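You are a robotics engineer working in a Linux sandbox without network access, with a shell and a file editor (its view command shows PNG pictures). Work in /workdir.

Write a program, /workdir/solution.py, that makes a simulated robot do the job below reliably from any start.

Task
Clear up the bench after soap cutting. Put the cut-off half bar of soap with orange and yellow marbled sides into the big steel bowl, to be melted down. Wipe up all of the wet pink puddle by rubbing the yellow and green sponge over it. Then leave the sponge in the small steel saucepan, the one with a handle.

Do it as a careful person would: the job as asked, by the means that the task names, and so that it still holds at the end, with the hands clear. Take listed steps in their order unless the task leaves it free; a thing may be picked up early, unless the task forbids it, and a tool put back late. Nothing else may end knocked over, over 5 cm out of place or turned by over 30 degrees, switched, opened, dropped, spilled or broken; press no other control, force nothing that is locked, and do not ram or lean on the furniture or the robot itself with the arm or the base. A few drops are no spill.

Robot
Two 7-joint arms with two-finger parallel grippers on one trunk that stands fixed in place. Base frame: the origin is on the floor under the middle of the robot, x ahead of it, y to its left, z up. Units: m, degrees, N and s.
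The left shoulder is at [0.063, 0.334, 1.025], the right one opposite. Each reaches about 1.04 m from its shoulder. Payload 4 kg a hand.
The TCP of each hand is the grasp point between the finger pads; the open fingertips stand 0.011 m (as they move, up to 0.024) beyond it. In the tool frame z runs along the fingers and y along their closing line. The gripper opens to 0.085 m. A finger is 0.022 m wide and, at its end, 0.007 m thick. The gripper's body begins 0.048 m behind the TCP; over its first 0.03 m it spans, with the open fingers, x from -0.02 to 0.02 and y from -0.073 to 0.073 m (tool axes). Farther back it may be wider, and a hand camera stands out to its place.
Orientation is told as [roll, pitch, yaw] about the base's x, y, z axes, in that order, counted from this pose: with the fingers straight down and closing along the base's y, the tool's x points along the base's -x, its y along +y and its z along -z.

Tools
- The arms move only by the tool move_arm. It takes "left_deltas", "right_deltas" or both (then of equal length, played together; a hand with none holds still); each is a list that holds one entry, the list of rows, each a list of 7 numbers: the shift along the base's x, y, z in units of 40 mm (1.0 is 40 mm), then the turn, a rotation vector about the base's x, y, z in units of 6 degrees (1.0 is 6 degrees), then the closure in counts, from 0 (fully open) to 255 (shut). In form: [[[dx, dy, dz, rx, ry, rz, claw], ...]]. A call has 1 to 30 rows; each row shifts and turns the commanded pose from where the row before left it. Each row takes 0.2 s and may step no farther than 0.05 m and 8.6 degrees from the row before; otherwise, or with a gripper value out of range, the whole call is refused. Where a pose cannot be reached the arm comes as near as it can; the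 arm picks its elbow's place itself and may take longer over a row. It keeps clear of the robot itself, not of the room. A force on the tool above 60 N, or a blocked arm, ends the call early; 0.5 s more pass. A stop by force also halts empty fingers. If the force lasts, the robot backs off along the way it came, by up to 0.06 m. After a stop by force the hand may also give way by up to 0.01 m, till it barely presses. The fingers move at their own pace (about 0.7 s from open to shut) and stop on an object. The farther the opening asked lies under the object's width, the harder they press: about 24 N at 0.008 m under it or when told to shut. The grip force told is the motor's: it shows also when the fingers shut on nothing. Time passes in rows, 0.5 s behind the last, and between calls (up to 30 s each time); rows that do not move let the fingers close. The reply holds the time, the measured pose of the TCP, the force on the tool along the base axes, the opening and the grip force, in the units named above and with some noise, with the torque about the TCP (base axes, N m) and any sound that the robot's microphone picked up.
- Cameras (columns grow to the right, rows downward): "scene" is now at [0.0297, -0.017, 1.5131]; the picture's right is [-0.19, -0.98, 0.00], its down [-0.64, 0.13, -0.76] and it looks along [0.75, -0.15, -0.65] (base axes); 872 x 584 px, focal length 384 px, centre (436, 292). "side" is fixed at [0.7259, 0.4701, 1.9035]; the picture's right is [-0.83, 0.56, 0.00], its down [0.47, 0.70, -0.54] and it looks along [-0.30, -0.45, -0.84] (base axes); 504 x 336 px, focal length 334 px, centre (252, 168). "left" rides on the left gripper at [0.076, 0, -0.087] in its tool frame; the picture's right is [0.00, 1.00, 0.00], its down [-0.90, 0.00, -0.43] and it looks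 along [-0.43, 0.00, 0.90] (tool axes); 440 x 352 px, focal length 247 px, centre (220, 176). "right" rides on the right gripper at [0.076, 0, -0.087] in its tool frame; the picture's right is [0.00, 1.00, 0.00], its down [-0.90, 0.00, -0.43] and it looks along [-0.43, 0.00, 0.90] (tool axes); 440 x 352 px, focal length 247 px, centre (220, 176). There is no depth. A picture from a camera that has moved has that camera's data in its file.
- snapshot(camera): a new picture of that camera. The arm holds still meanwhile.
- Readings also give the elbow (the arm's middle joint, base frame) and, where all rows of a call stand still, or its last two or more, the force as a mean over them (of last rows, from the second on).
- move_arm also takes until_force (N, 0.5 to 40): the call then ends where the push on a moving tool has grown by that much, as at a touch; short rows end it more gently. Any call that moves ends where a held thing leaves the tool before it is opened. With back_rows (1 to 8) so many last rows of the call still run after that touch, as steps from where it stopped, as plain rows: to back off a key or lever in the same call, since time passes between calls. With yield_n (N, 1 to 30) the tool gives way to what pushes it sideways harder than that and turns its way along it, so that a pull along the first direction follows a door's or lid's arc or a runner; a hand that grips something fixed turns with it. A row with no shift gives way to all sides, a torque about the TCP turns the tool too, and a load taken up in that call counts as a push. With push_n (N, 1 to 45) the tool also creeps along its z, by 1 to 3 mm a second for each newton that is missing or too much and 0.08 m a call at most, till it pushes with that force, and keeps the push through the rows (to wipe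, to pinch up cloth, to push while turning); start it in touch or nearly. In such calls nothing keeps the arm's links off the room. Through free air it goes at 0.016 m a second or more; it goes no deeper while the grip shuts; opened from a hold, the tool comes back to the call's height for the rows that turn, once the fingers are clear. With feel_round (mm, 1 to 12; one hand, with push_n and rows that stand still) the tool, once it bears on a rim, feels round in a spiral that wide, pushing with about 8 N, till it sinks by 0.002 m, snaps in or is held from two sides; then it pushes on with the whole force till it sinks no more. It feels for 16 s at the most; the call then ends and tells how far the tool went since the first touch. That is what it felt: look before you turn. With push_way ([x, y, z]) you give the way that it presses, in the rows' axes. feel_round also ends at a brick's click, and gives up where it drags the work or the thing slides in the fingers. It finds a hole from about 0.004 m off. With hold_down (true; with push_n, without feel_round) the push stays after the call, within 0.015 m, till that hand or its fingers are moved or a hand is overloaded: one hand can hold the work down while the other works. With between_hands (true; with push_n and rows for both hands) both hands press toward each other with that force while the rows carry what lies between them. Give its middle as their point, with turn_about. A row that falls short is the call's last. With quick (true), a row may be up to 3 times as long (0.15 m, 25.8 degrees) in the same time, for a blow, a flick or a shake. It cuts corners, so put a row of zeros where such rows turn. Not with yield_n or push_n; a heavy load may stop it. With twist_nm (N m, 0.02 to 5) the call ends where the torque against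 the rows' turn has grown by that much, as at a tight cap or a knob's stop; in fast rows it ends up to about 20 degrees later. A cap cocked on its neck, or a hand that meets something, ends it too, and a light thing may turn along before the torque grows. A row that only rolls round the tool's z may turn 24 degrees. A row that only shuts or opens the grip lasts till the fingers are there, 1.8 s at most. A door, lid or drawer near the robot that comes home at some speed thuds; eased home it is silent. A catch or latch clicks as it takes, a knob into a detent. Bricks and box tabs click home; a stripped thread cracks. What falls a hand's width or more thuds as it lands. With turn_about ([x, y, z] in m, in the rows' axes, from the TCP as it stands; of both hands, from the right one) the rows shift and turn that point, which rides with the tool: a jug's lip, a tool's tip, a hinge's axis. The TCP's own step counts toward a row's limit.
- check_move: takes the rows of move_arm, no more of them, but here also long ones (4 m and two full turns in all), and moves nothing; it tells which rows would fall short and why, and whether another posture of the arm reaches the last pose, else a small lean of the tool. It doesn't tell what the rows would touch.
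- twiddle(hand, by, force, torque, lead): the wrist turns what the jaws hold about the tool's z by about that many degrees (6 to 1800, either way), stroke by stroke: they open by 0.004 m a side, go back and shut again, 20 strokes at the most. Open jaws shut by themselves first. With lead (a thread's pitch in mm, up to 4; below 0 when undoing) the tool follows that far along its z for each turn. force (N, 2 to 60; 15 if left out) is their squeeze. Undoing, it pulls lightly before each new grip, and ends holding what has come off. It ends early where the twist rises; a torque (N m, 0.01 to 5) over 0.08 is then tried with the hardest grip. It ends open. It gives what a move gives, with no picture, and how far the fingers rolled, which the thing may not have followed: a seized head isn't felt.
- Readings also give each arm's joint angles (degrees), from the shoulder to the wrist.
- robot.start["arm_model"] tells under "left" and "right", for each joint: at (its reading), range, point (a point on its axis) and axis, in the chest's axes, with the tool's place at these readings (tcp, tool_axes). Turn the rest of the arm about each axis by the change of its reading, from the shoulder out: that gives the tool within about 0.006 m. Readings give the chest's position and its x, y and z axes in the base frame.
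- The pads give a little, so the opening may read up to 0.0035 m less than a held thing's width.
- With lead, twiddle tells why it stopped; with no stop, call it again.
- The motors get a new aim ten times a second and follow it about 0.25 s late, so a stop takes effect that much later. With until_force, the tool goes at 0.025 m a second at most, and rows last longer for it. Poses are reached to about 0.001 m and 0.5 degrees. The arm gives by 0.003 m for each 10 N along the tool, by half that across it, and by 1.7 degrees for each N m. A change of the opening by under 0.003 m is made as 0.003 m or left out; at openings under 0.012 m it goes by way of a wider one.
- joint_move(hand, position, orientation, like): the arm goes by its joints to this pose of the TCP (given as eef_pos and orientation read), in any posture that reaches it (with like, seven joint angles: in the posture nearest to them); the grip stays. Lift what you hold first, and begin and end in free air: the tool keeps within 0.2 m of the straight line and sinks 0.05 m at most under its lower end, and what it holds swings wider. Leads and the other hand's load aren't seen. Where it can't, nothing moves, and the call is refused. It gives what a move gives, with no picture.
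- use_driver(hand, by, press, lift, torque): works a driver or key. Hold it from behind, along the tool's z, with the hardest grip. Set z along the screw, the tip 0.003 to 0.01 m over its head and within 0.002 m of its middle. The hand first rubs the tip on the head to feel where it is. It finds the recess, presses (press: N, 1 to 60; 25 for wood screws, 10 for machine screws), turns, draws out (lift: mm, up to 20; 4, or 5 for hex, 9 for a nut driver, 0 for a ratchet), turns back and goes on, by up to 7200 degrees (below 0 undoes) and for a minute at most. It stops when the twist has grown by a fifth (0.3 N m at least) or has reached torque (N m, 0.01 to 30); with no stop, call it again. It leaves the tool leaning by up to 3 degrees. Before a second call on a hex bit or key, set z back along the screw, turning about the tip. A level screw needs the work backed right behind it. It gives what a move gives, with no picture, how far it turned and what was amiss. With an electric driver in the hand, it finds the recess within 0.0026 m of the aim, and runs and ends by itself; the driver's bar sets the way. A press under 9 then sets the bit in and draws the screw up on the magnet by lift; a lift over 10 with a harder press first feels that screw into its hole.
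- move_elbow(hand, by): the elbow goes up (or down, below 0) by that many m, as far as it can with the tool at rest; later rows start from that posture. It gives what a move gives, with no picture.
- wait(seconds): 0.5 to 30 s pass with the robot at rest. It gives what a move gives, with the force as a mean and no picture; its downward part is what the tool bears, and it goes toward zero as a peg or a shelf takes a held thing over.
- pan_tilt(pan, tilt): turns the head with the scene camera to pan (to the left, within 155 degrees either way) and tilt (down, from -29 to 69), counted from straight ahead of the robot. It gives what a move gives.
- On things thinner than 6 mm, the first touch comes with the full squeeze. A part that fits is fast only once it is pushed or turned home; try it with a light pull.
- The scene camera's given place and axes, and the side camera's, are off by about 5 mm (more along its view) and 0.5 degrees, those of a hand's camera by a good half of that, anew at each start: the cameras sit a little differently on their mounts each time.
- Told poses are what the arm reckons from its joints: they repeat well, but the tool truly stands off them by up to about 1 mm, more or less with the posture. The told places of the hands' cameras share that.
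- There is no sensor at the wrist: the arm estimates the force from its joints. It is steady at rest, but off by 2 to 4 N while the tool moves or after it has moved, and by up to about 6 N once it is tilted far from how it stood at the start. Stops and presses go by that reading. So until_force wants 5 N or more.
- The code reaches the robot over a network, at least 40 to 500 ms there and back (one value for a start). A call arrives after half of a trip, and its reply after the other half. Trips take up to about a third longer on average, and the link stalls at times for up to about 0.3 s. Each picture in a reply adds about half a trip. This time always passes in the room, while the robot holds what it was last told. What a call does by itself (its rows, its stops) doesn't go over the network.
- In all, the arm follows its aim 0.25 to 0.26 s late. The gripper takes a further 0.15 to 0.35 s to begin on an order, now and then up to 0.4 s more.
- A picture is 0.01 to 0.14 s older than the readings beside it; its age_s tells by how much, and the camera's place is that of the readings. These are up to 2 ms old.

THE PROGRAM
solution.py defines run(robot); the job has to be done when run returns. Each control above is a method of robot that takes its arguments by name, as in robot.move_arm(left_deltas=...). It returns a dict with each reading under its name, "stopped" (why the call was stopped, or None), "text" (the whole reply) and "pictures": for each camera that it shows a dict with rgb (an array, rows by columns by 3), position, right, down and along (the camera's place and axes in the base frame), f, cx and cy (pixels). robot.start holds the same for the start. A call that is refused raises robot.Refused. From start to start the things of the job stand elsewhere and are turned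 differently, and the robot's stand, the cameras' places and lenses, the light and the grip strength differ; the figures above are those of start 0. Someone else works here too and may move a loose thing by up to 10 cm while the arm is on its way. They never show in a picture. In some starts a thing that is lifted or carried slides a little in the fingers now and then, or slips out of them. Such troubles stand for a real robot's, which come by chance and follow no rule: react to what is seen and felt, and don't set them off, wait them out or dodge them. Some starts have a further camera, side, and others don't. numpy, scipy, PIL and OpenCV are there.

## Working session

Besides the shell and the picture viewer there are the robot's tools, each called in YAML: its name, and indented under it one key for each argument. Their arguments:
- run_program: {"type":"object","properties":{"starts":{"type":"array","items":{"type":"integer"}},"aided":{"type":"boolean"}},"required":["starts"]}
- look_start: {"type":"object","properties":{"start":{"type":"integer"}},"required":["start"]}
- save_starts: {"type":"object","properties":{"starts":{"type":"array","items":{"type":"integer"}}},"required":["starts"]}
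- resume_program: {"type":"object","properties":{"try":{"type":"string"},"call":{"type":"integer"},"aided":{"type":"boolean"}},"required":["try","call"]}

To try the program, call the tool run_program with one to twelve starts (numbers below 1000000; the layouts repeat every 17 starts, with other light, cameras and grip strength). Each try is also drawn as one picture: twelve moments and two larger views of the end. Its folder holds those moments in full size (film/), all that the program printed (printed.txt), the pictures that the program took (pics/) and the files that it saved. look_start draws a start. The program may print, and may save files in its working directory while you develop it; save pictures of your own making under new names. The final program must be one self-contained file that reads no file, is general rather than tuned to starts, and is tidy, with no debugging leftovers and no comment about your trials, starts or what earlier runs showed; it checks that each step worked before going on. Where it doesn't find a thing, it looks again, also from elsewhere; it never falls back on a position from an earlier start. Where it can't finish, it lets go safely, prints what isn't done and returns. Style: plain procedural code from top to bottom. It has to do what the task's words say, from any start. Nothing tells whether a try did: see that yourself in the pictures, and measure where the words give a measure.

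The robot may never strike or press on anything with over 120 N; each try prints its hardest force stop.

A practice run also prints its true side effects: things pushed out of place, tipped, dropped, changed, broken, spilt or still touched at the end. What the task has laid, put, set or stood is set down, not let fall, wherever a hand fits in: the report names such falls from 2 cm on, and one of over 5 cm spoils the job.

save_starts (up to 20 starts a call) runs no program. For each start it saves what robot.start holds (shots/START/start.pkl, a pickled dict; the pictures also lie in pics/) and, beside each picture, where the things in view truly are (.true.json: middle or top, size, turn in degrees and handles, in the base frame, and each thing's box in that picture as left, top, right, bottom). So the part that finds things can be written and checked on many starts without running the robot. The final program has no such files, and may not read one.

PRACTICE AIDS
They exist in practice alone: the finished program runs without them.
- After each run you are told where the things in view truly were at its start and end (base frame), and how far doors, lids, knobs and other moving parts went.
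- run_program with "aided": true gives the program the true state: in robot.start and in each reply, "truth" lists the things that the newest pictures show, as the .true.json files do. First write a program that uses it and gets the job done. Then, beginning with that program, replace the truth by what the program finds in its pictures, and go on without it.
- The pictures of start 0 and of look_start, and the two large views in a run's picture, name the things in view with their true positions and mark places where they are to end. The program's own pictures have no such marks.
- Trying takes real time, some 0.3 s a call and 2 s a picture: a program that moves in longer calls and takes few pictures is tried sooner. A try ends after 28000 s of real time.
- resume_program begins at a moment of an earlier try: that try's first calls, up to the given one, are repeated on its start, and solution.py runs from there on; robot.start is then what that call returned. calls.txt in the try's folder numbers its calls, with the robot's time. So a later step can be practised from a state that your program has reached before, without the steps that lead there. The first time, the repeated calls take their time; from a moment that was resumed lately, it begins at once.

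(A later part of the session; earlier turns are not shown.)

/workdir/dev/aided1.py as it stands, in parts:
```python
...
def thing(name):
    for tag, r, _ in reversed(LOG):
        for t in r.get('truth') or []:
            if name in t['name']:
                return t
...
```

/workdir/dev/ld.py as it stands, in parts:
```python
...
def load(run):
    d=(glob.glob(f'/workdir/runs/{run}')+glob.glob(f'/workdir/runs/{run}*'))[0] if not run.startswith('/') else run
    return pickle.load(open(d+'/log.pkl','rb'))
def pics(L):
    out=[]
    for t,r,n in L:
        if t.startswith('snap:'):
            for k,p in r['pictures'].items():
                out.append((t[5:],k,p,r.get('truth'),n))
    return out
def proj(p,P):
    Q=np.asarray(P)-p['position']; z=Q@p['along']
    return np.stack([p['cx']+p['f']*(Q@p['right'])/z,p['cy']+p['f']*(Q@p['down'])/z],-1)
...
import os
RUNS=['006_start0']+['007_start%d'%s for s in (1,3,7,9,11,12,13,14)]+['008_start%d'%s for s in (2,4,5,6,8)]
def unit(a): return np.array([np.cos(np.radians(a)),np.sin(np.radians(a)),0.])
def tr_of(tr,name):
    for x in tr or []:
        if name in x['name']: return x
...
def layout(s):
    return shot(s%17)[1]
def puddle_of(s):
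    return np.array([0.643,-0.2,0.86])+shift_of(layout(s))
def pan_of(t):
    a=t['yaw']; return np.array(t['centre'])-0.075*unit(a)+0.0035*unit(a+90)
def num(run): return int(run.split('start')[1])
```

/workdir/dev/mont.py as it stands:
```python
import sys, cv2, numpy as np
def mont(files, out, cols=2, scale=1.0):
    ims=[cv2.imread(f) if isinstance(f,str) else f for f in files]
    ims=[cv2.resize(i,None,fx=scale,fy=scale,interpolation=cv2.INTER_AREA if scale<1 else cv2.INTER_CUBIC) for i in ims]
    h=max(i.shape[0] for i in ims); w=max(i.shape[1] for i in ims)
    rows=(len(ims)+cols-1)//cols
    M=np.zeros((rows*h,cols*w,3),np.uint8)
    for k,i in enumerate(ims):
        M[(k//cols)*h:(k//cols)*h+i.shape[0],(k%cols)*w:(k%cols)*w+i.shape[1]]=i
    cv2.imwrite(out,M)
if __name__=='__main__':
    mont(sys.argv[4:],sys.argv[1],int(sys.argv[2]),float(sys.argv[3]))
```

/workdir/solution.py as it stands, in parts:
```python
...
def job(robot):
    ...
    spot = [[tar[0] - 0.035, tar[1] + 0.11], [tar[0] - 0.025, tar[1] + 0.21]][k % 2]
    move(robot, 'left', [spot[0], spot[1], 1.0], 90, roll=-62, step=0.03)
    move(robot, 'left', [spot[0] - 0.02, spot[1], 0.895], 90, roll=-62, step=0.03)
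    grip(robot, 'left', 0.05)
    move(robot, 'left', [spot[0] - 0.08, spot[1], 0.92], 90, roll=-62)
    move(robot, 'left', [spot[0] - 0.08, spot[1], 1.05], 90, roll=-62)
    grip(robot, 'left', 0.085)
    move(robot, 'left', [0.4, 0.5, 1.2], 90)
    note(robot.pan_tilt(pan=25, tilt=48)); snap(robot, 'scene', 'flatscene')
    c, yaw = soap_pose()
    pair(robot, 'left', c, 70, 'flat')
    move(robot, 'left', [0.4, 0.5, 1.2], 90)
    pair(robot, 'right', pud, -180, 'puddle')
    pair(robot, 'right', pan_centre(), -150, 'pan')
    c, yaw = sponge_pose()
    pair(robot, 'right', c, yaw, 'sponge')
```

View /workdir/dev/m1.png

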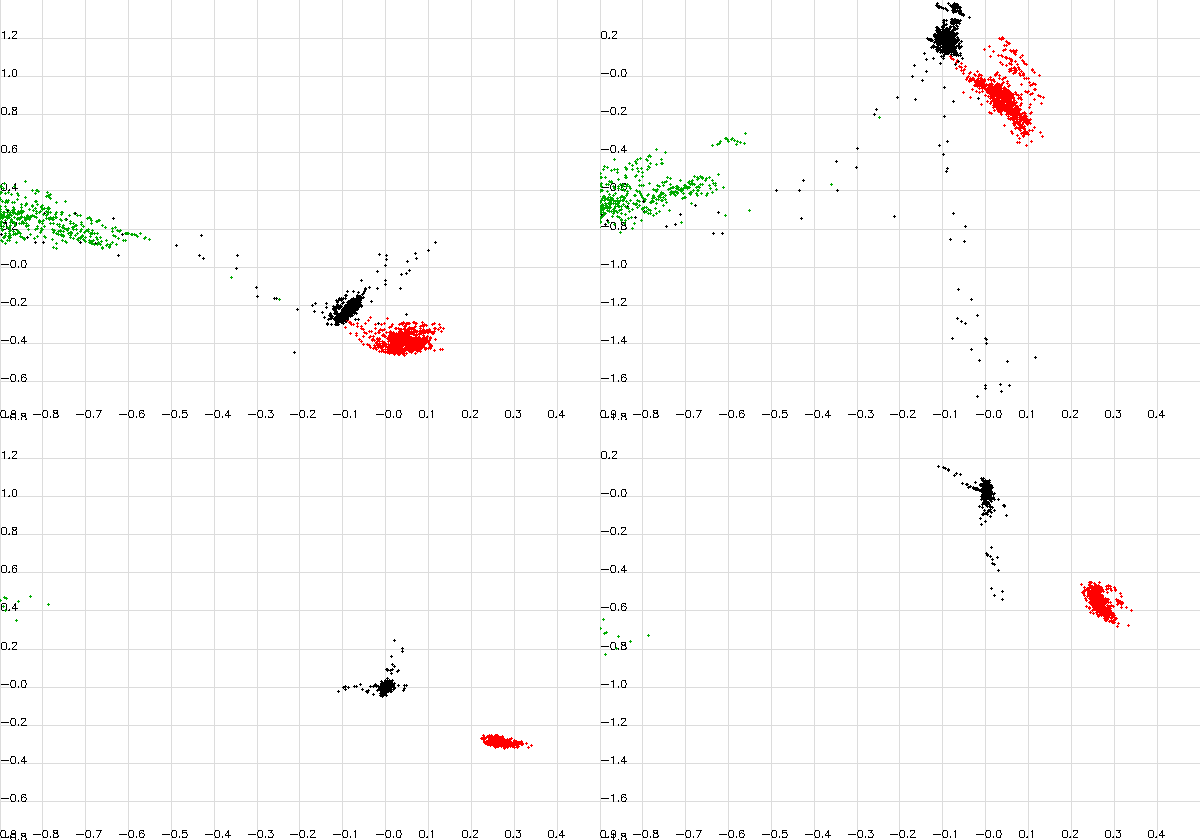

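```bash
cd /workdir/dev; cat > per.py <<'E'
import cv2
import numpy as np
from scipy import ndimage

BENCH = 0.86
CELL = 0.002
SOAP = dict(name='soap', length=0.092, width=0.021, height=0.039)
SPONGE = dict(name='sponge', length=0.09, width=0.06, height=0.032)
BOWL = dict(name='bowl', radius=0.124, height=0.124)
PAN = dict(name='saucepan', radius=0.0645, height=0.072)
ZONE = (np.array([0.6, 0.0]), np.array([0.3, 0.85]))


def unit(angle):
    return np.array([np.cos(np.radians(angle)), np.sin(np.radians(angle))])


def plane(centre, half, z):
    half = np.broadcast_to(half, 2)
    x, y = np.meshgrid(*[c + np.arange(-h, h + 1e-6, CELL) for c, h in zip(centre, half)])
    return np.dstack([x, y, np.full_like(x, z)])


def sample(pic, image, points, blank=0.0):
    rays = points - pic['position']
    depth = np.maximum(rays @ pic['along'], 1e-4)
    col = pic['cx'] - 0.5 + pic['f'] * (rays @ pic['right']) / depth
    row = pic['cy'] - 0.5 + pic['f'] * (rays @ pic['down']) / depth
    return cv2.remap(image.astype('f4'), col.astype('f4'), row.astype('f4'), cv2.INTER_LINEAR, borderValue=(blank,) * 3)


def add_colours(pic):
    light = np.log(cv2.GaussianBlur(pic['rgb'].astype('f4'), (0, 0), 0.7) + 8)
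    tone = np.dstack([light[..., 0] - light[..., 1], light[..., 1] - light[..., 2], light[..., 1]])
    seen = sample(pic, tone, plane((0.65, 0), (0.2, 0.8), BENCH)).reshape(-1, 3)
    wood = seen[(seen[:, 0] > 0.02) & (seen[:, 0] < 0.3) & (seen[:, 1] > 0.2) & (seen[:, 1] < 0.6) & (seen[:, 2] > 4.7)]
    pic['ref'] = np.median(wood, 0) if len(wood) > 100 else np.array([0.15, 0.38, 5.25])
    pic['tone'] = tone - pic['ref']
    red, yellow, bright = np.moveaxis(pic['tone'], -1, 0)
    lit = bright > -0.9
    pic['orange'] = (red - 0.14 * yellow > 0.11) & (yellow > -0.2) & lit
    pic['gold'] = (red + 0.09 * bright > 0.05) & (yellow > 0.15) & lit & ~pic['orange']
    pic['soap'] = pic['orange'] | pic['gold']
    pic['sponge'] = (red < -0.45) & (yellow > -0.15)
    pic['pink'] = (red - 0.4 * yellow > 0.1) & (yellow < -0.17) & (yellow > -0.5) & lit
    pic['bench'] = (np.abs(red - 0.25 * yellow) < 0.07) & (np.abs(yellow - 0.05) < 0.38) & (bright > -0.5)
    pic['black'] = (bright < -0.8) & (np.abs(red + 0.15) < 0.2)
    return pic


def spread(image, kernel):
    return cv2.filter2D(image.astype('f4'), -1, (kernel / np.abs(kernel).sum()).astype('f4'), borderType=cv2.BORDER_CONSTANT)


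def box_kernel(length, width, yaw):
    offsets = plane((0, 0), CELL * np.ceil(np.hypot(length, width) / 2 / CELL + 1), 0)[..., :2]
    outside = np.maximum(np.abs(offsets @ unit(yaw)) - length / 2, np.abs(offsets @ unit(yaw + 90)) - width / 2)
    return np.clip(0.5 - outside / CELL, 0, 1)


def share(image, length, width, yaw, margin):
    """Mean of the image inside a rectangle and in a margin round it, for every place of the rectangle."""
    inner, outer = length * width, (length + 2 * margin) * (width + 2 * margin)
    inside = spread(image, box_kernel(length, width, yaw))
    whole = spread(image, box_kernel(length + 2 * margin, width + 2 * margin, yaw))
    return inside, (whole * outer - inside * inner) / (outer - inner)


def peaks(score, grid, floor, count=4):
    found = []
    score = score.copy()
    while len(found) < count and score.max() > floor:
        at = np.unravel_index(score.argmax(), score.shape)
        found.append((float(score[at]), grid[at][:2], at))
        score[np.linalg.norm(grid[..., :2] - grid[at][:2], axis=-1) < 0.07] = -np.inf
    return found


def soap_candidates(pic):
    grid = plane(*ZONE, BENCH + 0.02)
    orange, gold, bench = (sample(pic, pic[k], grid) for k in ('orange', 'gold', 'bench'))
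    best = np.full(grid.shape[:2], -1.0)
    for yaw in range(0, 180, 15):
        red, red_round = share(orange, 0.09, 0.04, yaw, 0.02)
        yellow, yellow_round = share(gold, 0.09, 0.04, yaw, 0.02)
        best = np.maximum(best, 0.5 * (red + yellow) + np.sqrt(np.clip(red * yellow, 0, 1)) - red_round - 0.5 * yellow_round)
    return peaks(best + 0.4 * spread(bench, box_kernel(0.16, 0.16, 0)), grid, 0.3)


def sponge_candidates(pic):
    grid = plane(*ZONE, BENCH + SPONGE['height'])
    green = sample(pic, pic['sponge'], grid)
    best = np.max([np.subtract(*share(green, 0.09, 0.06, yaw, 0.02)) for yaw in range(0, 180, 15)], 0)
    return peaks(best, grid, 0.2)


def rim_scores(pic, vessel, centre, half):
    radius = vessel['radius']
    grid = plane(centre, np.add(half, radius + 0.01), BENCH + vessel['height'])
    tone = sample(pic, pic['tone'], grid, np.nan)
    slope = np.nan_to_num(cv2.Sobel(tone, -1, 1, 0) + 1j * cv2.Sobel(tone, -1, 0, 1)) / 8
    edges = (slope ** 2).sum(-1) / ((np.abs(slope) ** 2).sum(-1) + 0.03 ** 2)
    offsets = plane((0, 0), CELL * np.ceil(radius / CELL + 5), 0)
    offsets = offsets[..., 0] + 1j * offsets[..., 1]
    ring = np.exp(-0.5 * ((np.abs(offsets) - radius) / 0.004) ** 2 + 2j * np.angle(offsets))
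    score = (spread(edges.real, ring.real) + spread(edges.imag, ring.imag)) * 2 / np.pi
    score[(np.abs(grid[..., :2] - centre) > half).any(-1)] = -1
    return score, grid


def find_handle(pic, centre):
    angles = np.arange(0, 360, 3)
    rays = np.array([[[*(centre + r * unit(a)), BENCH + 0.085] for r in np.linspace(0.12, 0.2, 12)] for a in angles])
    dark = sample(pic, pic['black'], rays).mean(1)
    thin = dark - 0.5 * (np.roll(dark, 6) + np.roll(dark, -6))
    thin = ndimage.gaussian_filter1d(thin, 0.6, mode='wrap')
    return float(thin.max()), float(angles[thin.argmax()])


def puddles(pic, centre, half):
    grid = plane(centre, half, BENCH)
    pink = sample(pic, pic['pink'], grid) > 0.5
    bench = sample(pic, pic['bench'], grid)
    labels, count = ndimage.label(ndimage.binary_opening(ndimage.binary_fill_holes(ndimage.binary_closing(pink, iterations=2)), iterations=2))
    found = []
    for label in np.flatnonzero(np.bincount(labels.ravel()) > 30):
        if label:
            blob = labels == label
            distance = ndimage.distance_transform_edt(~blob) * CELL
            found.append((blob.sum() * CELL ** 2, bench[(distance > 0.005) & (distance < 0.015)].mean(), grid[blob][:, :2]))
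    return found
E
cat > t2.py <<'E'
from ld import *
from per import *
import per,time
def rep(name,c,true):
    if not c: return f'{name} NONE'
    e=[np.linalg.norm(x[1]-true[:2]) for x in c]; k=int(np.argmin(e))
    oth=max([x[0] for x,d in zip(c,e) if d>0.05],default=0)
    return f'{name} #{k} {c[k][0]:.2f}/{oth:.2f} e{e[k]*1000:3.0f}'
for run in RUNS:
    s=num(run)
    for tag,cam,p,tr,n in pics(load(run)):
        if cam!='scene' or tag not in('survey25','survey-25','flatscene'): continue
        t0=time.time(); add_colours(p); o=[f'{s:2d} {tag[-5:]:5s}']
        lay=tr+layout(s)
        if tag!='survey-25': o.append(rep('soap',soap_candidates(p),np.array(tr_of(lay,'marbled')['centre'])))
        o.append(rep('bowl',peaks(*rim_scores(p,BOWL,*ZONE),0.05),np.array(tr_of(lay,'bowl')['centre'])))
        if tag=='survey-25':
            o.append(rep('spg',sponge_candidates(p),np.array(tr_of(lay,'sponge')['centre'])))
            c=peaks(*rim_scores(p,PAN,*ZONE),0.05)
            o.append(rep('pan',c,pan_of(tr_of(lay,'pan'))))
            o.append('h '+' '.join('%.2f'%find_handle(p,x[1])[0] for x in c[:3]))
            o.append(' '.join('%s%.0f/%.2f'%('*' if np.linalg.norm(q.mean(0)-puddle_of(s)[:2])<.03 else '',a*1e4,b) for a,b,q in puddles(p,*ZONE) if a>8e-4))
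        print(' | '.join(o),'%.1fs'%(time.time()-t0))
E
python3 t2.py
```

```text
 0 vey25 | soap #0 1.10/0.76 e  7 | bowl #0 0.73/0.30 e 10 0.7s
 0 ey-25 | bowl #0 0.73/0.30 e  5 | spg #0 0.91/0.00 e  5 | pan #0 0.51/0.42 e 10 | h 0.88 0.34 0.85 | 40/0.33 *40/1.00 35/0.00 9/0.21 11/0.00 33/0.07 19/0.01 0.6s
 1 vey25 | soap #0 0.99/0.71 e  7 | bowl #0 0.72/0.35 e  2 0.6s
 1 ey-25 | bowl #0 0.72/0.38 e  7 | spg #0 0.94/0.20 e  4 | pan #0 0.52/0.43 e  3 | h 0.49 0.58 0.00 | 60/0.41 *40/0.98 15/0.39 74/0.23 80/0.28 55/0.08 0.6s
 3 vey25 | soap #2 0.69/0.71 e 14 | bowl #0 0.75/0.31 e  8 0.6s
 3 ey-25 | bowl #0 0.75/0.39 e  6 | spg #0 0.94/0.24 e  6 | pan #0 0.55/0.40 e 12 | h 0.79 0.78 0.14 | 27/0.44 10/0.31 *42/1.00 20/0.26 72/0.42 29/0.31 0.6s
 7 vey25 | soap #0 1.02/0.75 e  5 | bowl #0 0.73/0.27 e 11 0.6s
 7 ey-25 | bowl #0 0.70/0.29 e 17 | spg #0 0.94/0.00 e 11 | pan #0 0.50/0.41 e 15 | h 0.79 0.77 0.26 | 45/0.32 *39/0.99 9/0.28 30/0.02 0.6s
 9 vey25 | soap #0 1.08/0.82 e  2 | bowl #0 0.72/0.28 e  8 0.7s
 9 ey-25 | bowl #0 0.71/0.30 e 13 | spg #0 0.90/0.00 e  8 | pan #1 0.53/0.57 e 10 | h 0.65 0.83 0.54 | 121/0.52 *36/0.77 9/0.39 16/0.40 22/0.05 0.6s
11 vey25 | soap #0 0.81/0.75 e 25 | bowl #0 0.74/0.39 e 13 0.7s
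11 ey-25 | bowl #0 0.75/0.40 e 12 | spg #0 0.94/0.21 e 10 | pan #1 0.46/0.50 e 12 | h 0.87 0.77 0.87 | 111/0.53 *39/1.00 9/0.29 71/0.17 0.7s
12 vey25 | soap #0 1.10/0.79 e  7 | bowl #0 0.69/0.31 e  8 0.8s
12 ey-25 | bowl #0 0.70/0.28 e  8 | spg #0 0.94/0.00 e  6 | pan #0 0.48/0.45 e  9 | h 0.69 0.16 0.41 | 110/0.68 *37/1.00 8/0.31 0.7s
13 vey25 | soap #0 1.02/0.71 e  9 | bowl #0 0.65/0.29 e 15 0.8s
13 ey-25 | bowl #0 0.65/0.42 e 22 | spg #0 0.92/0.21 e 17 | pan #0 0.53/0.43 e 18 | h 0.90 0.88 0.23 | 34/0.33 *39/1.00 14/0.28 107/0.18 8/0.09 0.7s
14 vey25 | soap #0 1.05/0.74 e 18 | bowl #0 0.69/0.30 e 15 0.7s
14 ey-25 | bowl #0 0.69/0.27 e 10 | spg #0 0.93/0.00 e 12 | pan #0 0.55/0.42 e 14 | h 0.77 0.36 0.51 | 70/0.48 *38/1.00 11/0.39 0.6s
 2 vey25 | soap #0 0.80/0.77 e  6 | bowl #0 0.64/0.39 e 10 0.8s
 2 ey-25 | bowl #0 0.66/0.39 e 15 | spg #0 0.92/0.00 e  9 | pan #0 0.53/0.44 e 14 | h 0.61 0.66 0.12 | 111/0.55 *36/1.00 9/0.34 89/0.34 30/0.20 44/0.07 0.7s
 2 scene | soap #1 0.73/0.76 e248 | bowl #0 0.64/0.38 e 10 0.8s
 4 vey25 | soap #0 1.09/0.78 e  3 | bowl #0 0.70/0.32 e 14 0.8s
 4 ey-25 | bowl #0 0.70/0.40 e 12 | spg #0 0.92/0.00 e  7 | pan #0 0.53/0.48 e 16 | h 0.87 0.79 0.59 | 110/0.53 *39/1.00 11/0.32 77/0.46 0.7s
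 4 scene | soap #0 0.90/0.73 e  4 | bowl #0 0.69/0.41 e 12 0.8s
 5 vey25 | soap #0 0.76/0.75 e  4 | bowl #0 0.73/0.39 e 14 0.8s
 5 ey-25 | bowl #0 0.74/0.41 e 10 | spg #0 0.90/0.23 e  7 | pan #0 0.53/0.41 e 19 | h 0.91 0.87 0.19 | 110/0.48 *41/1.00 15/0.34 78/0.42 30/0.35 15/0.13 17/0.11 0.7s
 5 scene | soap #1 0.70/0.74 e258 | bowl #0 0.73/0.38 e 12 0.8s
 6 vey25 | soap #0 1.10/0.73 e  4 | bowl #0 0.72/0.29 e 16 0.8s
 6 ey-25 | bowl #0 0.71/0.31 e 12 | spg #0 0.89/0.00 e 10 | pan #0 0.49/0.43 e 16 | h 0.75 0.77 0.32 | 49/0.33 *40/0.95 17/0.31 27/0.08 78/0.27 34/0.01 11/0.37 0.7s
 6 scene | soap #0 1.03/0.72 e  5 | bowl #0 0.72/0.32 e 16 0.7s
 8 vey25 | soap #0 1.06/0.73 e  9 | bowl #0 0.75/0.29 e 13 0.7s
 8 ey-25 | bowl #0 0.74/0.30 e 18 | spg #0 0.92/0.21 e 14 | pan #0 0.53/0.41 e 15 | h 0.73 0.82 0.57 | 110/0.65 *40/1.00 10/0.27 32/0.12 0.7s
 8 scene | soap #3 0.55/0.74 e248 | bowl #0 0.75/0.30 e 14 0.8s
10 vey25 | soap #0 1.04/0.78 e 16 | bowl #0 0.73/0.29 e  6 0.7s
10 ey-25 | bowl #0 0.74/0.29 e  6 | spg #0 0.94/0.24 e  8 | pan #0 0.55/0.42 e  6 | h 0.87 0.00 0.56 | 35/0.30 *41/1.00 10/0.22 12/0.02 0.7s
10 scene | soap #0 1.05/0.77 e 19 | bowl #0 0.74/0.31 e  6 0.7s
15 vey25 | soap #0 1.10/0.76 e  9 | bowl #0 0.71/0.29 e 11 0.7s
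15 ey-25 | bowl #0 0.69/0.30 e  8 | spg #0 0.92/0.24 e  5 | pan #0 0.56/0.41 e 12 | h 0.80 0.02 0.72 | 58/0.40 *37/1.00 8/0.34 23/0.27 38/0.17 29/0.03 0.7s
15 scene | soap #0 1.04/0.70 e 16 | bowl #0 0.71/0.28 e 11 0.8s
16 vey25 | soap #0 1.10/0.71 e 11 | bowl #0 0.61/0.43 e 23 0.7s
16 ey-25 | bowl #0 0.68/0.41 e 16 | spg #0 0.93/0.00 e 18 | pan #1 0.50/0.60 e 28 | h 0.53 0.83 0.77 | 43/0.39 *38/0.99 10/0.35 26/0.08 14/0.03 0.7s
16 scene | soap #0 0.97/0.72 e 35 | bowl #0 0.62/0.42 e 25 0.8s
20 vey25 | soap #1 0.69/0.72 e 23 | bowl #0 0.67/0.40 e 13 0.8s
20 ey-25 | bowl #0 0.69/0.39 e 18 | spg #0 0.94/0.24 e 16 | pan #0 0.51/0.43 e 21 | h 0.76 0.89 0.19 | 40/0.43 *39/1.00 13/0.34 87/0.44 0.8s
20 scene | soap #0 0.88/0.76 e 23 | bowl #0 0.66/0.39 e 13 0.8s
```

```bash
cd /workdir/dev; cat > t3.py <<'E'
from ld import *
from per import *
from mont import mont
ims=[]
for run,tg in [('007_start3','survey25'),('007_start9','survey-25'),('009_start16','survey-25'),('007_start11','survey-25')]:
    for tag,cam,p,tr,n in pics(load(run)):
        if tag!=tg: continue
        add_colours(p); g=plane(*ZONE,BENCH+(0.072 if '-' in tg else .02))
        im=sample(p,p['rgb'],g).astype('u1')[...,::-1].copy()
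        m=(im*.4).astype('u1')
        for k,c in(('bench',(160,160,160)),('orange',(0,0,255)),('gold',(0,255,255)),('pink',(255,0,255)),('sponge',(0,255,0)),('black',(120,0,0))): m[sample(p,p[k],g)>.5]=c
        c=peaks(*rim_scores(p,PAN,*ZONE),0.05) if '-' in tg else soap_candidates(p)
        for i,(s,xy,at) in enumerate(c):
            u=((xy-g[0,0,:2])/CELL).astype(int); cv2.circle(im,tuple(map(int,u)),36,(255,0,0) if i else (0,0,255),1)
        ims+=[cv2.transpose(i)[::-1,::-1] for i in(im,m)]
mont(ims,'m1.png',2,1)
E
python3 t3.py
```

```text
(no output)
```

View /workdir/dev/m1.png

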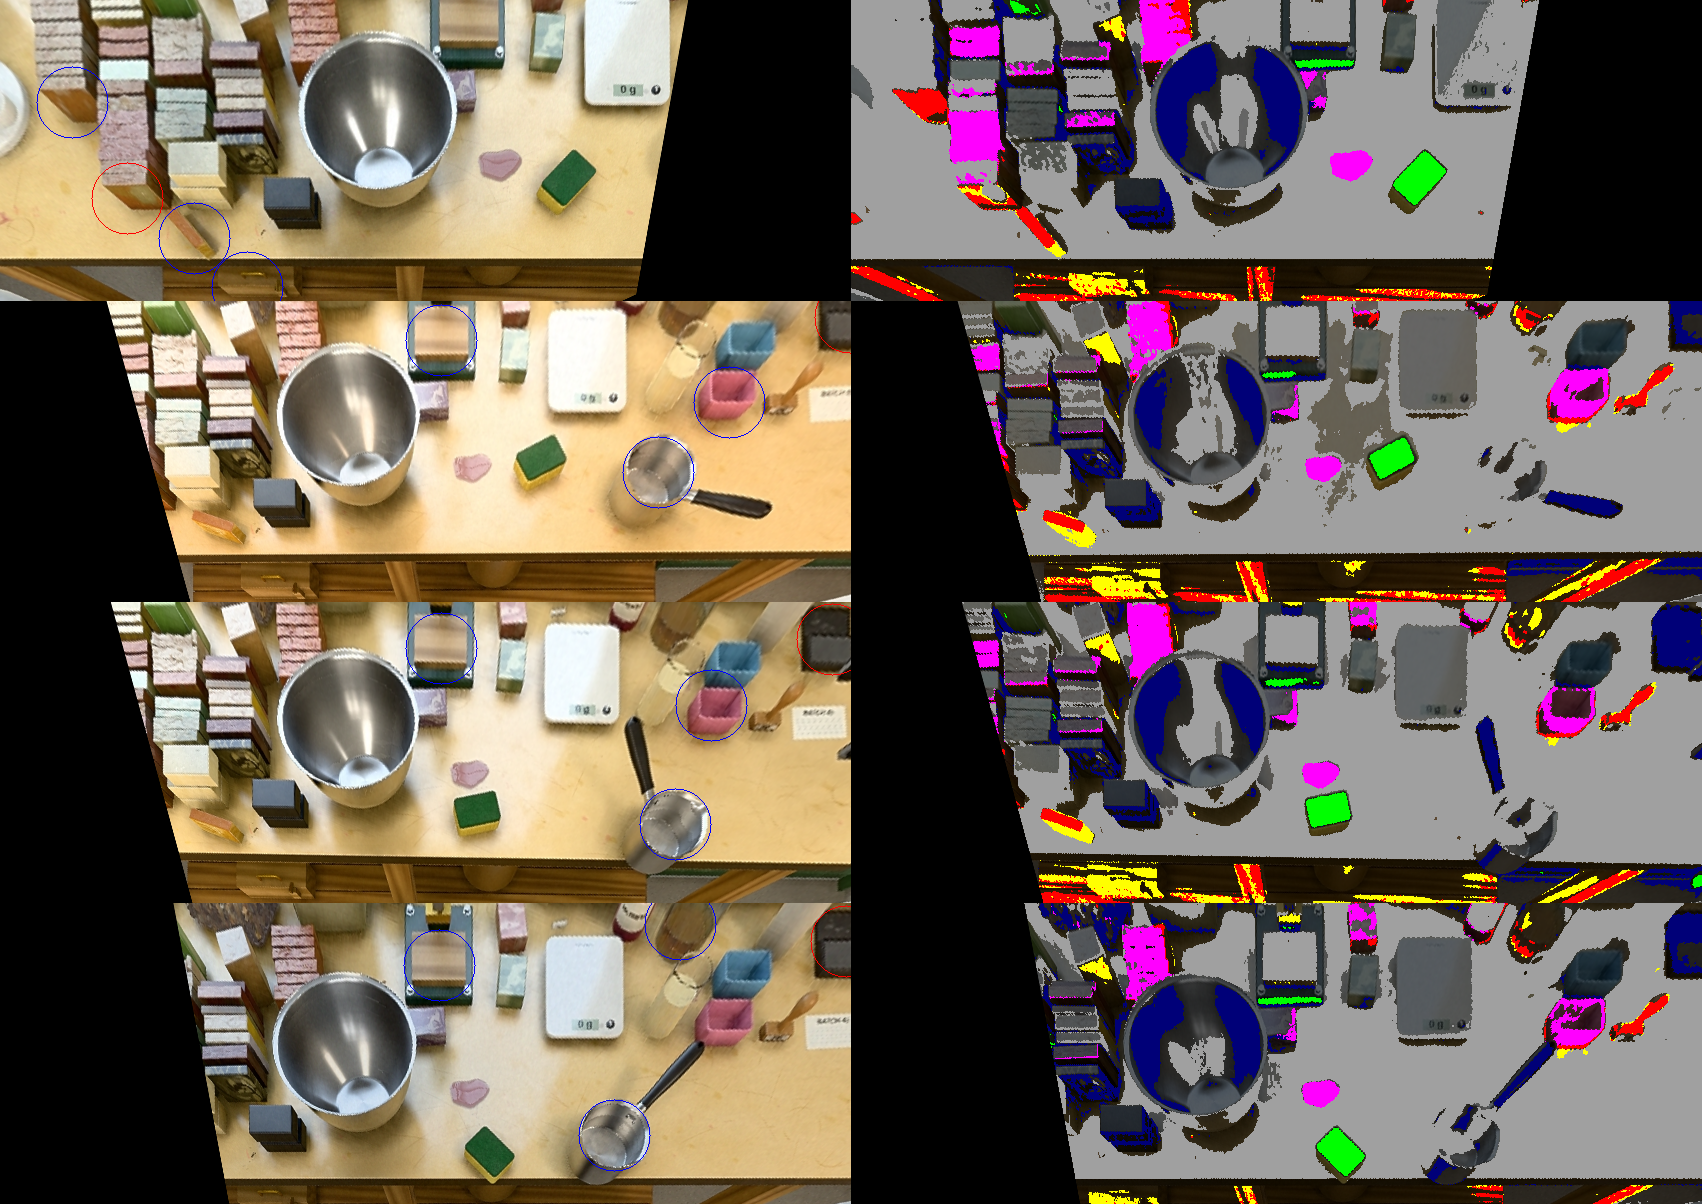

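```bash
cd /workdir/dev; python3 - <<'E'
import re
s=open('per.py').read()
a=s.index('def soap_candidates'); b=s.index('def sponge_candidates')
s=s[:a]+'''def bench_outline(pic):
    grid = plane(*ZONE, BENCH)
    wood = ndimage.binary_opening(sample(pic, pic['wood'], grid) > 0.5, iterations=6)
    top = np.zeros(wood.shape, 'u1')
    if wood.any():
        cv2.fillConvexPoly(top, cv2.convexHull(cv2.findNonZero(wood.astype('u1'))), 1)
    return top > 0


def soap_candidates(pic):
    grid = plane(*ZONE, BENCH + 0.02)
    top = ndimage.binary_dilation(bench_outline(pic), iterations=12)
    orange, gold = (top * sample(pic, pic[k], grid) for k in ('orange', 'gold'))
    best = np.full(grid.shape[:2], -1.0)
    for yaw in range(0, 180, 12):
        strip, round_strip = share(orange, 0.088, 0.018, yaw, 0.025)
        marbled = spread(gold, box_kernel(0.14, 0.07, yaw))
        face, round_face = share(gold + orange, 0.09, 0.04, yaw, 0.025)
        best = np.maximum.reduce([best, (strip - 1.5 * round_strip) * np.clip(0.5 + 12 * marbled, 0, 1), 0.7 * (face - 1.5 * round_face) * np.clip(8 * marbled, 0, 1)])
    return peaks(best, grid, 0.2)


'''+s[b:]
s=s.replace("""    pic['black']""","""    pic['wood'] = pic['bench'] & (np.abs(yellow) < 0.15) & (bright > -0.3)
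    pic['steel'] = (np.abs(red - 0.35 * yellow) < 0.08) & (yellow < -0.1) & (bright > -1.2)
    pic['black']""")
a=s.index('def find_handle'); b=s.index('def puddles')
s=s[:a]+'''def find_handle(pic, centre):
    angles = np.arange(0, 360, 2)
    def darkness(radii, aside):
        rays = np.array([[[*(centre + r * unit(a) + aside * unit(a + 90)), BENCH + 0.085] for r in radii] for a in angles])
        return sample(pic, pic['black'], rays).mean(1)
    radii = np.linspace(0.11, 0.2, 10)
    score = np.max([darkness(radii, s) - darkness(radii, s - 0.028) - darkness(radii, s + 0.028) - 0.5 * darkness([0.25, 0.265], s) for s in (0, -0.01, 0.01)], 0)
    score = ndimage.gaussian_filter1d(score, 0.7, mode='wrap')
    return float(score.max()), float(angles[score.argmax()])


def pan_candidates(pic):
    score, grid = rim_scores(pic, PAN, *ZONE)
    steel = spread(sample(pic, pic['steel'], grid), box_kernel(0.08, 0.08, 0))
    found = [(s + 0.4 * find_handle(pic, c)[0], c, at) for s, c, at in peaks(score + 0.3 * steel, grid, 0.3, 6)]
    return sorted(found, key=lambda f: -f[0])


'''+s[b:]
open('per.py','w').write(s)
s=open('t2.py').read()
s=s.replace("c=peaks(*rim_scores(p,PAN,*ZONE),0.05)","c=pan_candidates(p)").replace("o.append(rep('bowl'","0 and o.append(rep('bowl'").replace("o.append(rep('spg'","0 and o.append(rep('spg'").replace("o.append(' '.join('%s%.0f","0 and o.append(' '.join('%s%.0f")
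s=s.replace("        print(' | '.join(o),'%.1fs'%(time.time()-t0))","        print(' '.join(o),end=' || ')\n    print()").replace("lay=tr+layout(s)","lay=tr+layout(s)\n        if tag=='flatscene': lay=[x for x in pics(load(run)) if x[0]=='flatA'][0][3]+lay")
open('t2.py','w').write(s)
E
python3 t2.py
```

```text
 0 vey25 soap #0 0.87/0.40 e 15 ||  0 ey-25 pan #0 1.21/0.77 e 10 h 1.00 0.19 0.24 || 
 1 vey25 soap #0 0.81/0.57 e 19 ||  1 ey-25 pan #0 0.96/0.81 e  3 h 0.36 0.30 0.33 || 
 3 vey25 soap #0 0.84/0.39 e 13 ||  3 ey-25 pan #0 1.11/0.67 e 12 h 0.65 0.19 0.34 || 
 7 vey25 soap #0 0.91/0.40 e 12 ||  7 ey-25 pan #0 1.06/0.76 e 15 h 0.66 0.30 0.19 || 
 9 vey25 soap #0 0.84/0.68 e 11 ||  9 ey-25 pan #0 1.16/0.87 e 10 h 0.82 0.15 0.43 || 
11 vey25 soap #0 0.85/0.37 e 12 || 11 ey-25 pan #0 1.16/0.77 e 12 h 1.00 0.26 0.09 || 
12 vey25 soap #0 0.90/0.64 e 16 || 12 ey-25 pan #0 1.09/0.76 e  9 h 0.79 0.15 0.21 || 
13 vey25 soap #0 0.88/0.47 e  5 || 13 ey-25 pan #0 1.21/0.76 e 18 h 0.97 0.21 0.23 || 
14 vey25 soap #0 0.86/0.65 e 27 || 14 ey-25 pan #0 1.24/0.79 e 14 h 0.96 0.20 0.39 || 
 2 vey25 soap #0 0.90/0.53 e  7 ||  2 ey-25 pan #0 1.09/0.80 e 14 h 0.66 0.30 0.36 ||  2 scene soap #2 0.48/0.61 e  8 || 
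 4 vey25 soap #0 0.88/0.62 e  7 ||  4 ey-25 pan #0 1.23/0.80 e 16 h 1.00 0.41 0.11 ||  4 scene soap #0 0.59/0.58 e 15 || 
 5 vey25 soap #0 0.88/0.57 e 11 ||  5 ey-25 pan #0 1.23/0.74 e 19 h 0.98 0.22 0.20 ||  5 scene soap #0 0.56/0.56 e290 || 
 6 vey25 soap #0 0.85/0.48 e  8 ||  6 ey-25 pan #0 1.18/0.81 e 16 h 0.96 0.33 0.20 ||  6 scene soap #1 0.59/0.61 e 19 || 
 8 vey25 soap #0 0.84/0.48 e  8 ||  8 ey-25 pan #0 1.06/0.75 e 15 h 0.58 0.24 0.19 ||  8 scene soap #2 0.34/0.44 e 37 || 
10 vey25 soap #0 0.86/0.49 e 29 || 10 ey-25 pan #0 1.17/0.80 e  6 h 0.80 0.27 0.27 || 10 scene soap #0 0.85/0.51 e 30 || 
15 vey25 soap #0 0.86/0.61 e 14 || 15 ey-25 pan #0 1.24/0.88 e 12 h 0.96 0.48 0.41 || 15 scene soap #0 0.76/0.60 e 21 || 
16 vey25 soap #0 0.88/0.55 e  2 || 16 ey-25 pan #0 1.11/0.85 e 28 h 0.77 0.16 0.27 || 16 scene soap #0 0.74/0.49 e 42 || 
20 vey25 soap #0 0.85/0.48 e  7 || 20 ey-25 pan #0 1.09/0.72 e 21 h 0.71 0.21 0.23 || 20 scene soap #0 0.65/0.45 e 34 || 
```

```bash
cd /workdir/dev; python3 - <<'E'
s=open('per.py').read()
s=s.replace("pic['black'] = (bright < -0.8) & (np.abs(red + 0.15) < 0.2)","pic['black'] = (bright < -0.55) & (np.abs(red + 0.15) < 0.15) & (yellow < 0)")
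s=s.replace("""    score = score.copy()
""","""    score = np.where(np.hypot(grid[..., 0] - 0.06, np.abs(grid[..., 1]) - 0.33) < REACH, score, -np.inf)
""").replace("CELL = 0.002\n","CELL = 0.002\nREACH = 0.8\n")
s+='''

def stereo(first, second):
    base = second['position'] - first['position']
    across = base / np.linalg.norm(base)
    ahead = across * across[2] - [0, 0, 1]
    ahead /= np.linalg.norm(ahead)
    col, row = np.meshgrid((np.arange(620) - 380) / 250, (np.arange(330) - 70) / 250)
    rays = col[..., None] * across + row[..., None] * np.cross(ahead, across) + ahead
    free = np.ones(first['rgb'].shape[:2])
    free[205:, :150] = free[205:, 290:] = free[335:] = 0
    views = [sample(p, p['rgb'], p['position'] + rays).round().astype('u1') for p in (first, second)]
    matcher = cv2.StereoSGBM_create(0, 128, 5, P1=600, P2=2400, disp12MaxDiff=1, preFilterCap=63, uniquenessRatio=10,
                                    speckleWindowSize=100, speckleRange=2, mode=cv2.STEREO_SGBM_MODE_HH)
    shift = matcher.compute(*views) / 16
    points = first['position'] + rays * (250 * np.linalg.norm(base) / np.maximum(shift, 1))[..., None]
    good = (shift > 1) & (sample(first, free, points) > 0.99) & (sample(second, free, points) > 0.99)
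    return points, good


def blocks(first, second, points, good, thing):
    colour = np.minimum(*(sample(p, p[thing['name']], points) for p in (first, second))) > 0.4
    chosen = points[good & colour & (points[..., 2] > BENCH + 0.009) & (points[..., 2] < BENCH + 0.16)]
    if len(chosen) < 100:
        return []
    cells = ((chosen - chosen.min(0)) / [0.004, 0.004, 0.006]).astype(int)
    filled = np.zeros(cells.max(0) + 1)
    np.add.at(filled, tuple(cells.T), 1)
    labels = ndimage.label(filled >= 2, np.ones((3, 3, 3)))[0][tuple(cells.T)]
    found = []
    for label in np.flatnonzero(np.bincount(labels) > 250):
        if label:
            part = chosen[labels == label]
            top = np.percentile(part[:, 2], 85)
            spans = [(np.percentile(part[:, :2] @ np.array([unit(a), unit(a + 90)]).T, [2, 98], axis=0), a) for a in range(180)]
            (low, high), yaw = min(spans, key=lambda s: np.diff(s[0], axis=0)[0] @ [1, 3])
            middle = (low + high) / 2
            found.append(dict(centre=middle[0] * unit(yaw) + middle[1] * unit(yaw + 90), yaw=yaw, length=high[0] - low[0], width=high[1] - low[1], top=top, n=len(part)))
    return found
'''
open('per.py','w').write(s)
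E
python3 t2.py | grep -o 'pan #[^|]*' | tr '\n' '|'; echo
cat > t4.py <<'E'
from ld import *
from per import *
import per,time
for run in RUNS:
    s=num(run); Pz=pics(load(run))
    for i,(tag,cam,p,tr,n) in enumerate(Pz):
        if tag not in('soapA','flatA','spongeA','flipA'): continue
        q=Pz[i+1][2]; add_colours(p); add_colours(q); t0=time.time()
        P,good=stereo(p,q)
        th=SOAP if tag in('soapA','flatA') else SPONGE
        t=tr_of(tr,'marbled' if th is SOAP else 'sponge'); c=np.array(t['centre'])
        if th is SOAP: yaw=(t['yaw']-20)%180
        else:
            k=np.array(t['corners']); e=max([k[1]-k[0],k[2]-k[1]],key=lambda v:np.linalg.norm(v[:2])); yaw=np.degrees(np.arctan2(e[1],e[0]))%180
        o=[]
        for b in blocks(p,q,P,good,th):
            d=b['centre']-c[:2]
            o.append(('*e(%.0f,%.0f) yaw%+.0f '%(d@unit(yaw)*1e3,d@unit(yaw+90)*1e3,(b['yaw']-yaw+90)%180-90) if np.linalg.norm(d)<.03 else '')+'%.0fx%.0f top%.0f n%d'%(b['length']*1e3,b['width']*1e3,(b['top']-BENCH)*1e3,b['n']))
        print(s,tag,' | '.join(o))
E
python3 t4.py
```

```text
pan #0 1.21/0.88 e 10 h 1.00 0.54 0.09 |pan #0 1.08/0.80 e  3 h 0.67 0.42 0.19 |pan #0 1.17/0.72 e 12 h 0.80 0.38 0.44 |pan #0 1.06/0.71 e 15 h 0.66 0.18 0.26 |pan #0 1.20/0.73 e 10 h 0.92 0.29 0.15 |pan #0 1.16/0.94 e 12 h 1.00 0.68 0.56 |pan #0 1.09/0.74 e  9 h 0.78 0.18 0.27 |pan #0 1.22/0.89 e 18 h 0.98 0.52 0.43 |pan #0 1.23/0.77 e 14 h 0.95 0.15 0.27 |pan #0 1.12/0.80 e 14 h 0.72 0.31 0.10 |pan #0 1.18/0.72 e 16 h 0.86 0.21 0.13 |pan #0 1.22/0.74 e 19 h 0.97 0.28 0.12 |pan #0 1.19/0.85 e 16 h 0.99 0.55 0.16 |pan #0 1.09/0.78 e 15 h 0.66 0.33 0.37 |pan #0 1.19/0.75 e  6 h 0.84 0.15 0.29 |pan #0 1.25/0.75 e 12 h 0.97 0.15 0.34 |pan #0 1.07/0.87 e 28 h 0.68 0.72 0.12 |pan #0 1.07/0.82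 e 21 h 0.65 0.46 0.32 |
0 soapA *e(-3,0) yaw+1 88x23 top38 n2226
0 spongeA *e(1,0) yaw+1 88x59 top32 n5445
1 soapA *e(2,1) yaw+2 87x21 top38 n1949
1 spongeA *e(0,1) yaw+1 88x61 top36 n5651
3 soapA *e(1,-2) yaw+2 88x23 top40 n2200
3 spongeA *e(-1,-1) yaw+0 87x60 top38 n5700
7 soapA *e(1,-1) yaw+0 88x23 top36 n2107
7 spongeA *e(1,0) yaw-1 87x59 top30 n5345
9 soapA *e(-2,-3) yaw-1 89x24 top34 n2237 | 47x4 top59 n259
9 spongeA *e(-3,2) yaw-0 87x59 top32 n5337
11 soapA *e(2,1) yaw+0 89x23 top37 n2237 | 48x9 top60 n263
11 spongeA *e(-0,2) yaw-1 87x59 top34 n5513
12 soapA *e(2,-0) yaw+1 87x23 top40 n2160
12 spongeA *e(-5,-0) yaw-1 88x59 top35 n5520
13 soapA *e(2,1) yaw+2 88x23 top36 n2173
13 spongeA *e(-2,0) yaw-2 88x59 top34 n5477
14 soapA *e(-3,2) yaw+2 90x23 top36 n2092
14 spongeA *e(-2,2) yaw-1 87x59 top34 n5457
2 soapA *e(4,-0) yaw+1 88x23 top40 n2100 | 36x9 top64 n318
2 flatA *e(4,2) yaw-1 87x20 top42 n1780
2 spongeA *e(1,0) yaw+0 87x59 top33 n5393
2 flipA *e(-0,1) yaw+1 88x60 top33 n5522
4 soapA *e(-2,1) yaw-1 88x24 top38 n2188 | 44x7 top66 n259
4 flatA *e(-6,7) yaw+11 86x34 top44 n1682
4 spongeA *e(-1,-0) yaw-1 88x59 top38 n5569
4 flipA *e(1,-1) yaw+2 88x59 top37 n5488
5 soapA *e(1,3) yaw+0 89x23 top37 n2163
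5 flatA *e(-4,9) yaw+10 86x29 top41 n1420
5 spongeA *e(-3,2) yaw+1 89x61 top29 n5517
5 flipA 
6 soapA *e(-1,3) yaw+0 89x22 top37 n2112
6 flatA *e(1,2) yaw+0 90x20 top65 n1682
6 spongeA *e(1,2) yaw+4 89x59 top29 n4936
6 flipA *e(2,1) yaw+0 88x60 top28 n5376
8 soapA *e(0,2) yaw+1 87x23 top36 n2124
8 flatA *e(-0,4) yaw+1 88x21 top92 n3134
8 spongeA *e(2,-3) yaw-1 87x59 top31 n5331
8 flipA *e(-2,-3) yaw+0 88x58 top33 n5198
10 soapA *e(-5,2) yaw+1 87x22 top41 n2095
10 flatA *e(-1,5) yaw+1 88x22 top41 n2138
10 spongeA *e(4,-0) yaw+1 88x60 top35 n5525
15 soapA *e(-1,-2) yaw+1 88x23 top42 n2227
15 flatA *e(3,-1) yaw+0 90x22 top42 n1633
15 spongeA *e(-2,4) yaw+1 87x59 top36 n5477
16 soapA *e(0,-1) yaw+0 88x25 top33 n2210
16 flatA *e(-1,-0) yaw+19 84x35 top18 n2051
16 spongeA *e(-2,-2) yaw+1 88x60 top29 n5275
20 soapA *e(3,-3) yaw+2 86x24 top38 n2138
20 flatA *e(4,-3) yaw+18 81x36 top22 n1871
20 spongeA *e(-1,-1) yaw-1 87x60 top34 n5445
```

```bash
cd /workdir/dev; cat > t1.py <<'E'
from ld import *
from per import *
from mont import mont
ims=[]
for run,tags in [('008_start5',('flipA','flipB','flatA')),('008_start6',('spongeA','flipA')),('006_start0',('spongeheld','wiped','panheld','pannear','panin','panopen','pandone'))]:
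    for tag,cam,p,tr,n in pics(load(run)):
        if tag in tags and cam!='scene':
            im=p['rgb'][...,::-1].copy(); cv2.putText(im,run+tag,(3,14),0,0.5,(255,0,0),2); ims.append(im)
            if run=='008_start5' and tag=='flipA': print(tr_of(tr,'sponge'))
mont(ims,'m1.png',4,.9)
E
python3 t1.py
```

```text
{'name': 'sponge', 'centre': [0.623, -0.291, 0.876], 'corners': [[0.653, -0.335, 0.889], [0.652, -0.246, 0.863], [0.592, -0.246, 0.863], [0.593, -0.335, 0.877]], 'top_z': 0.892}
```

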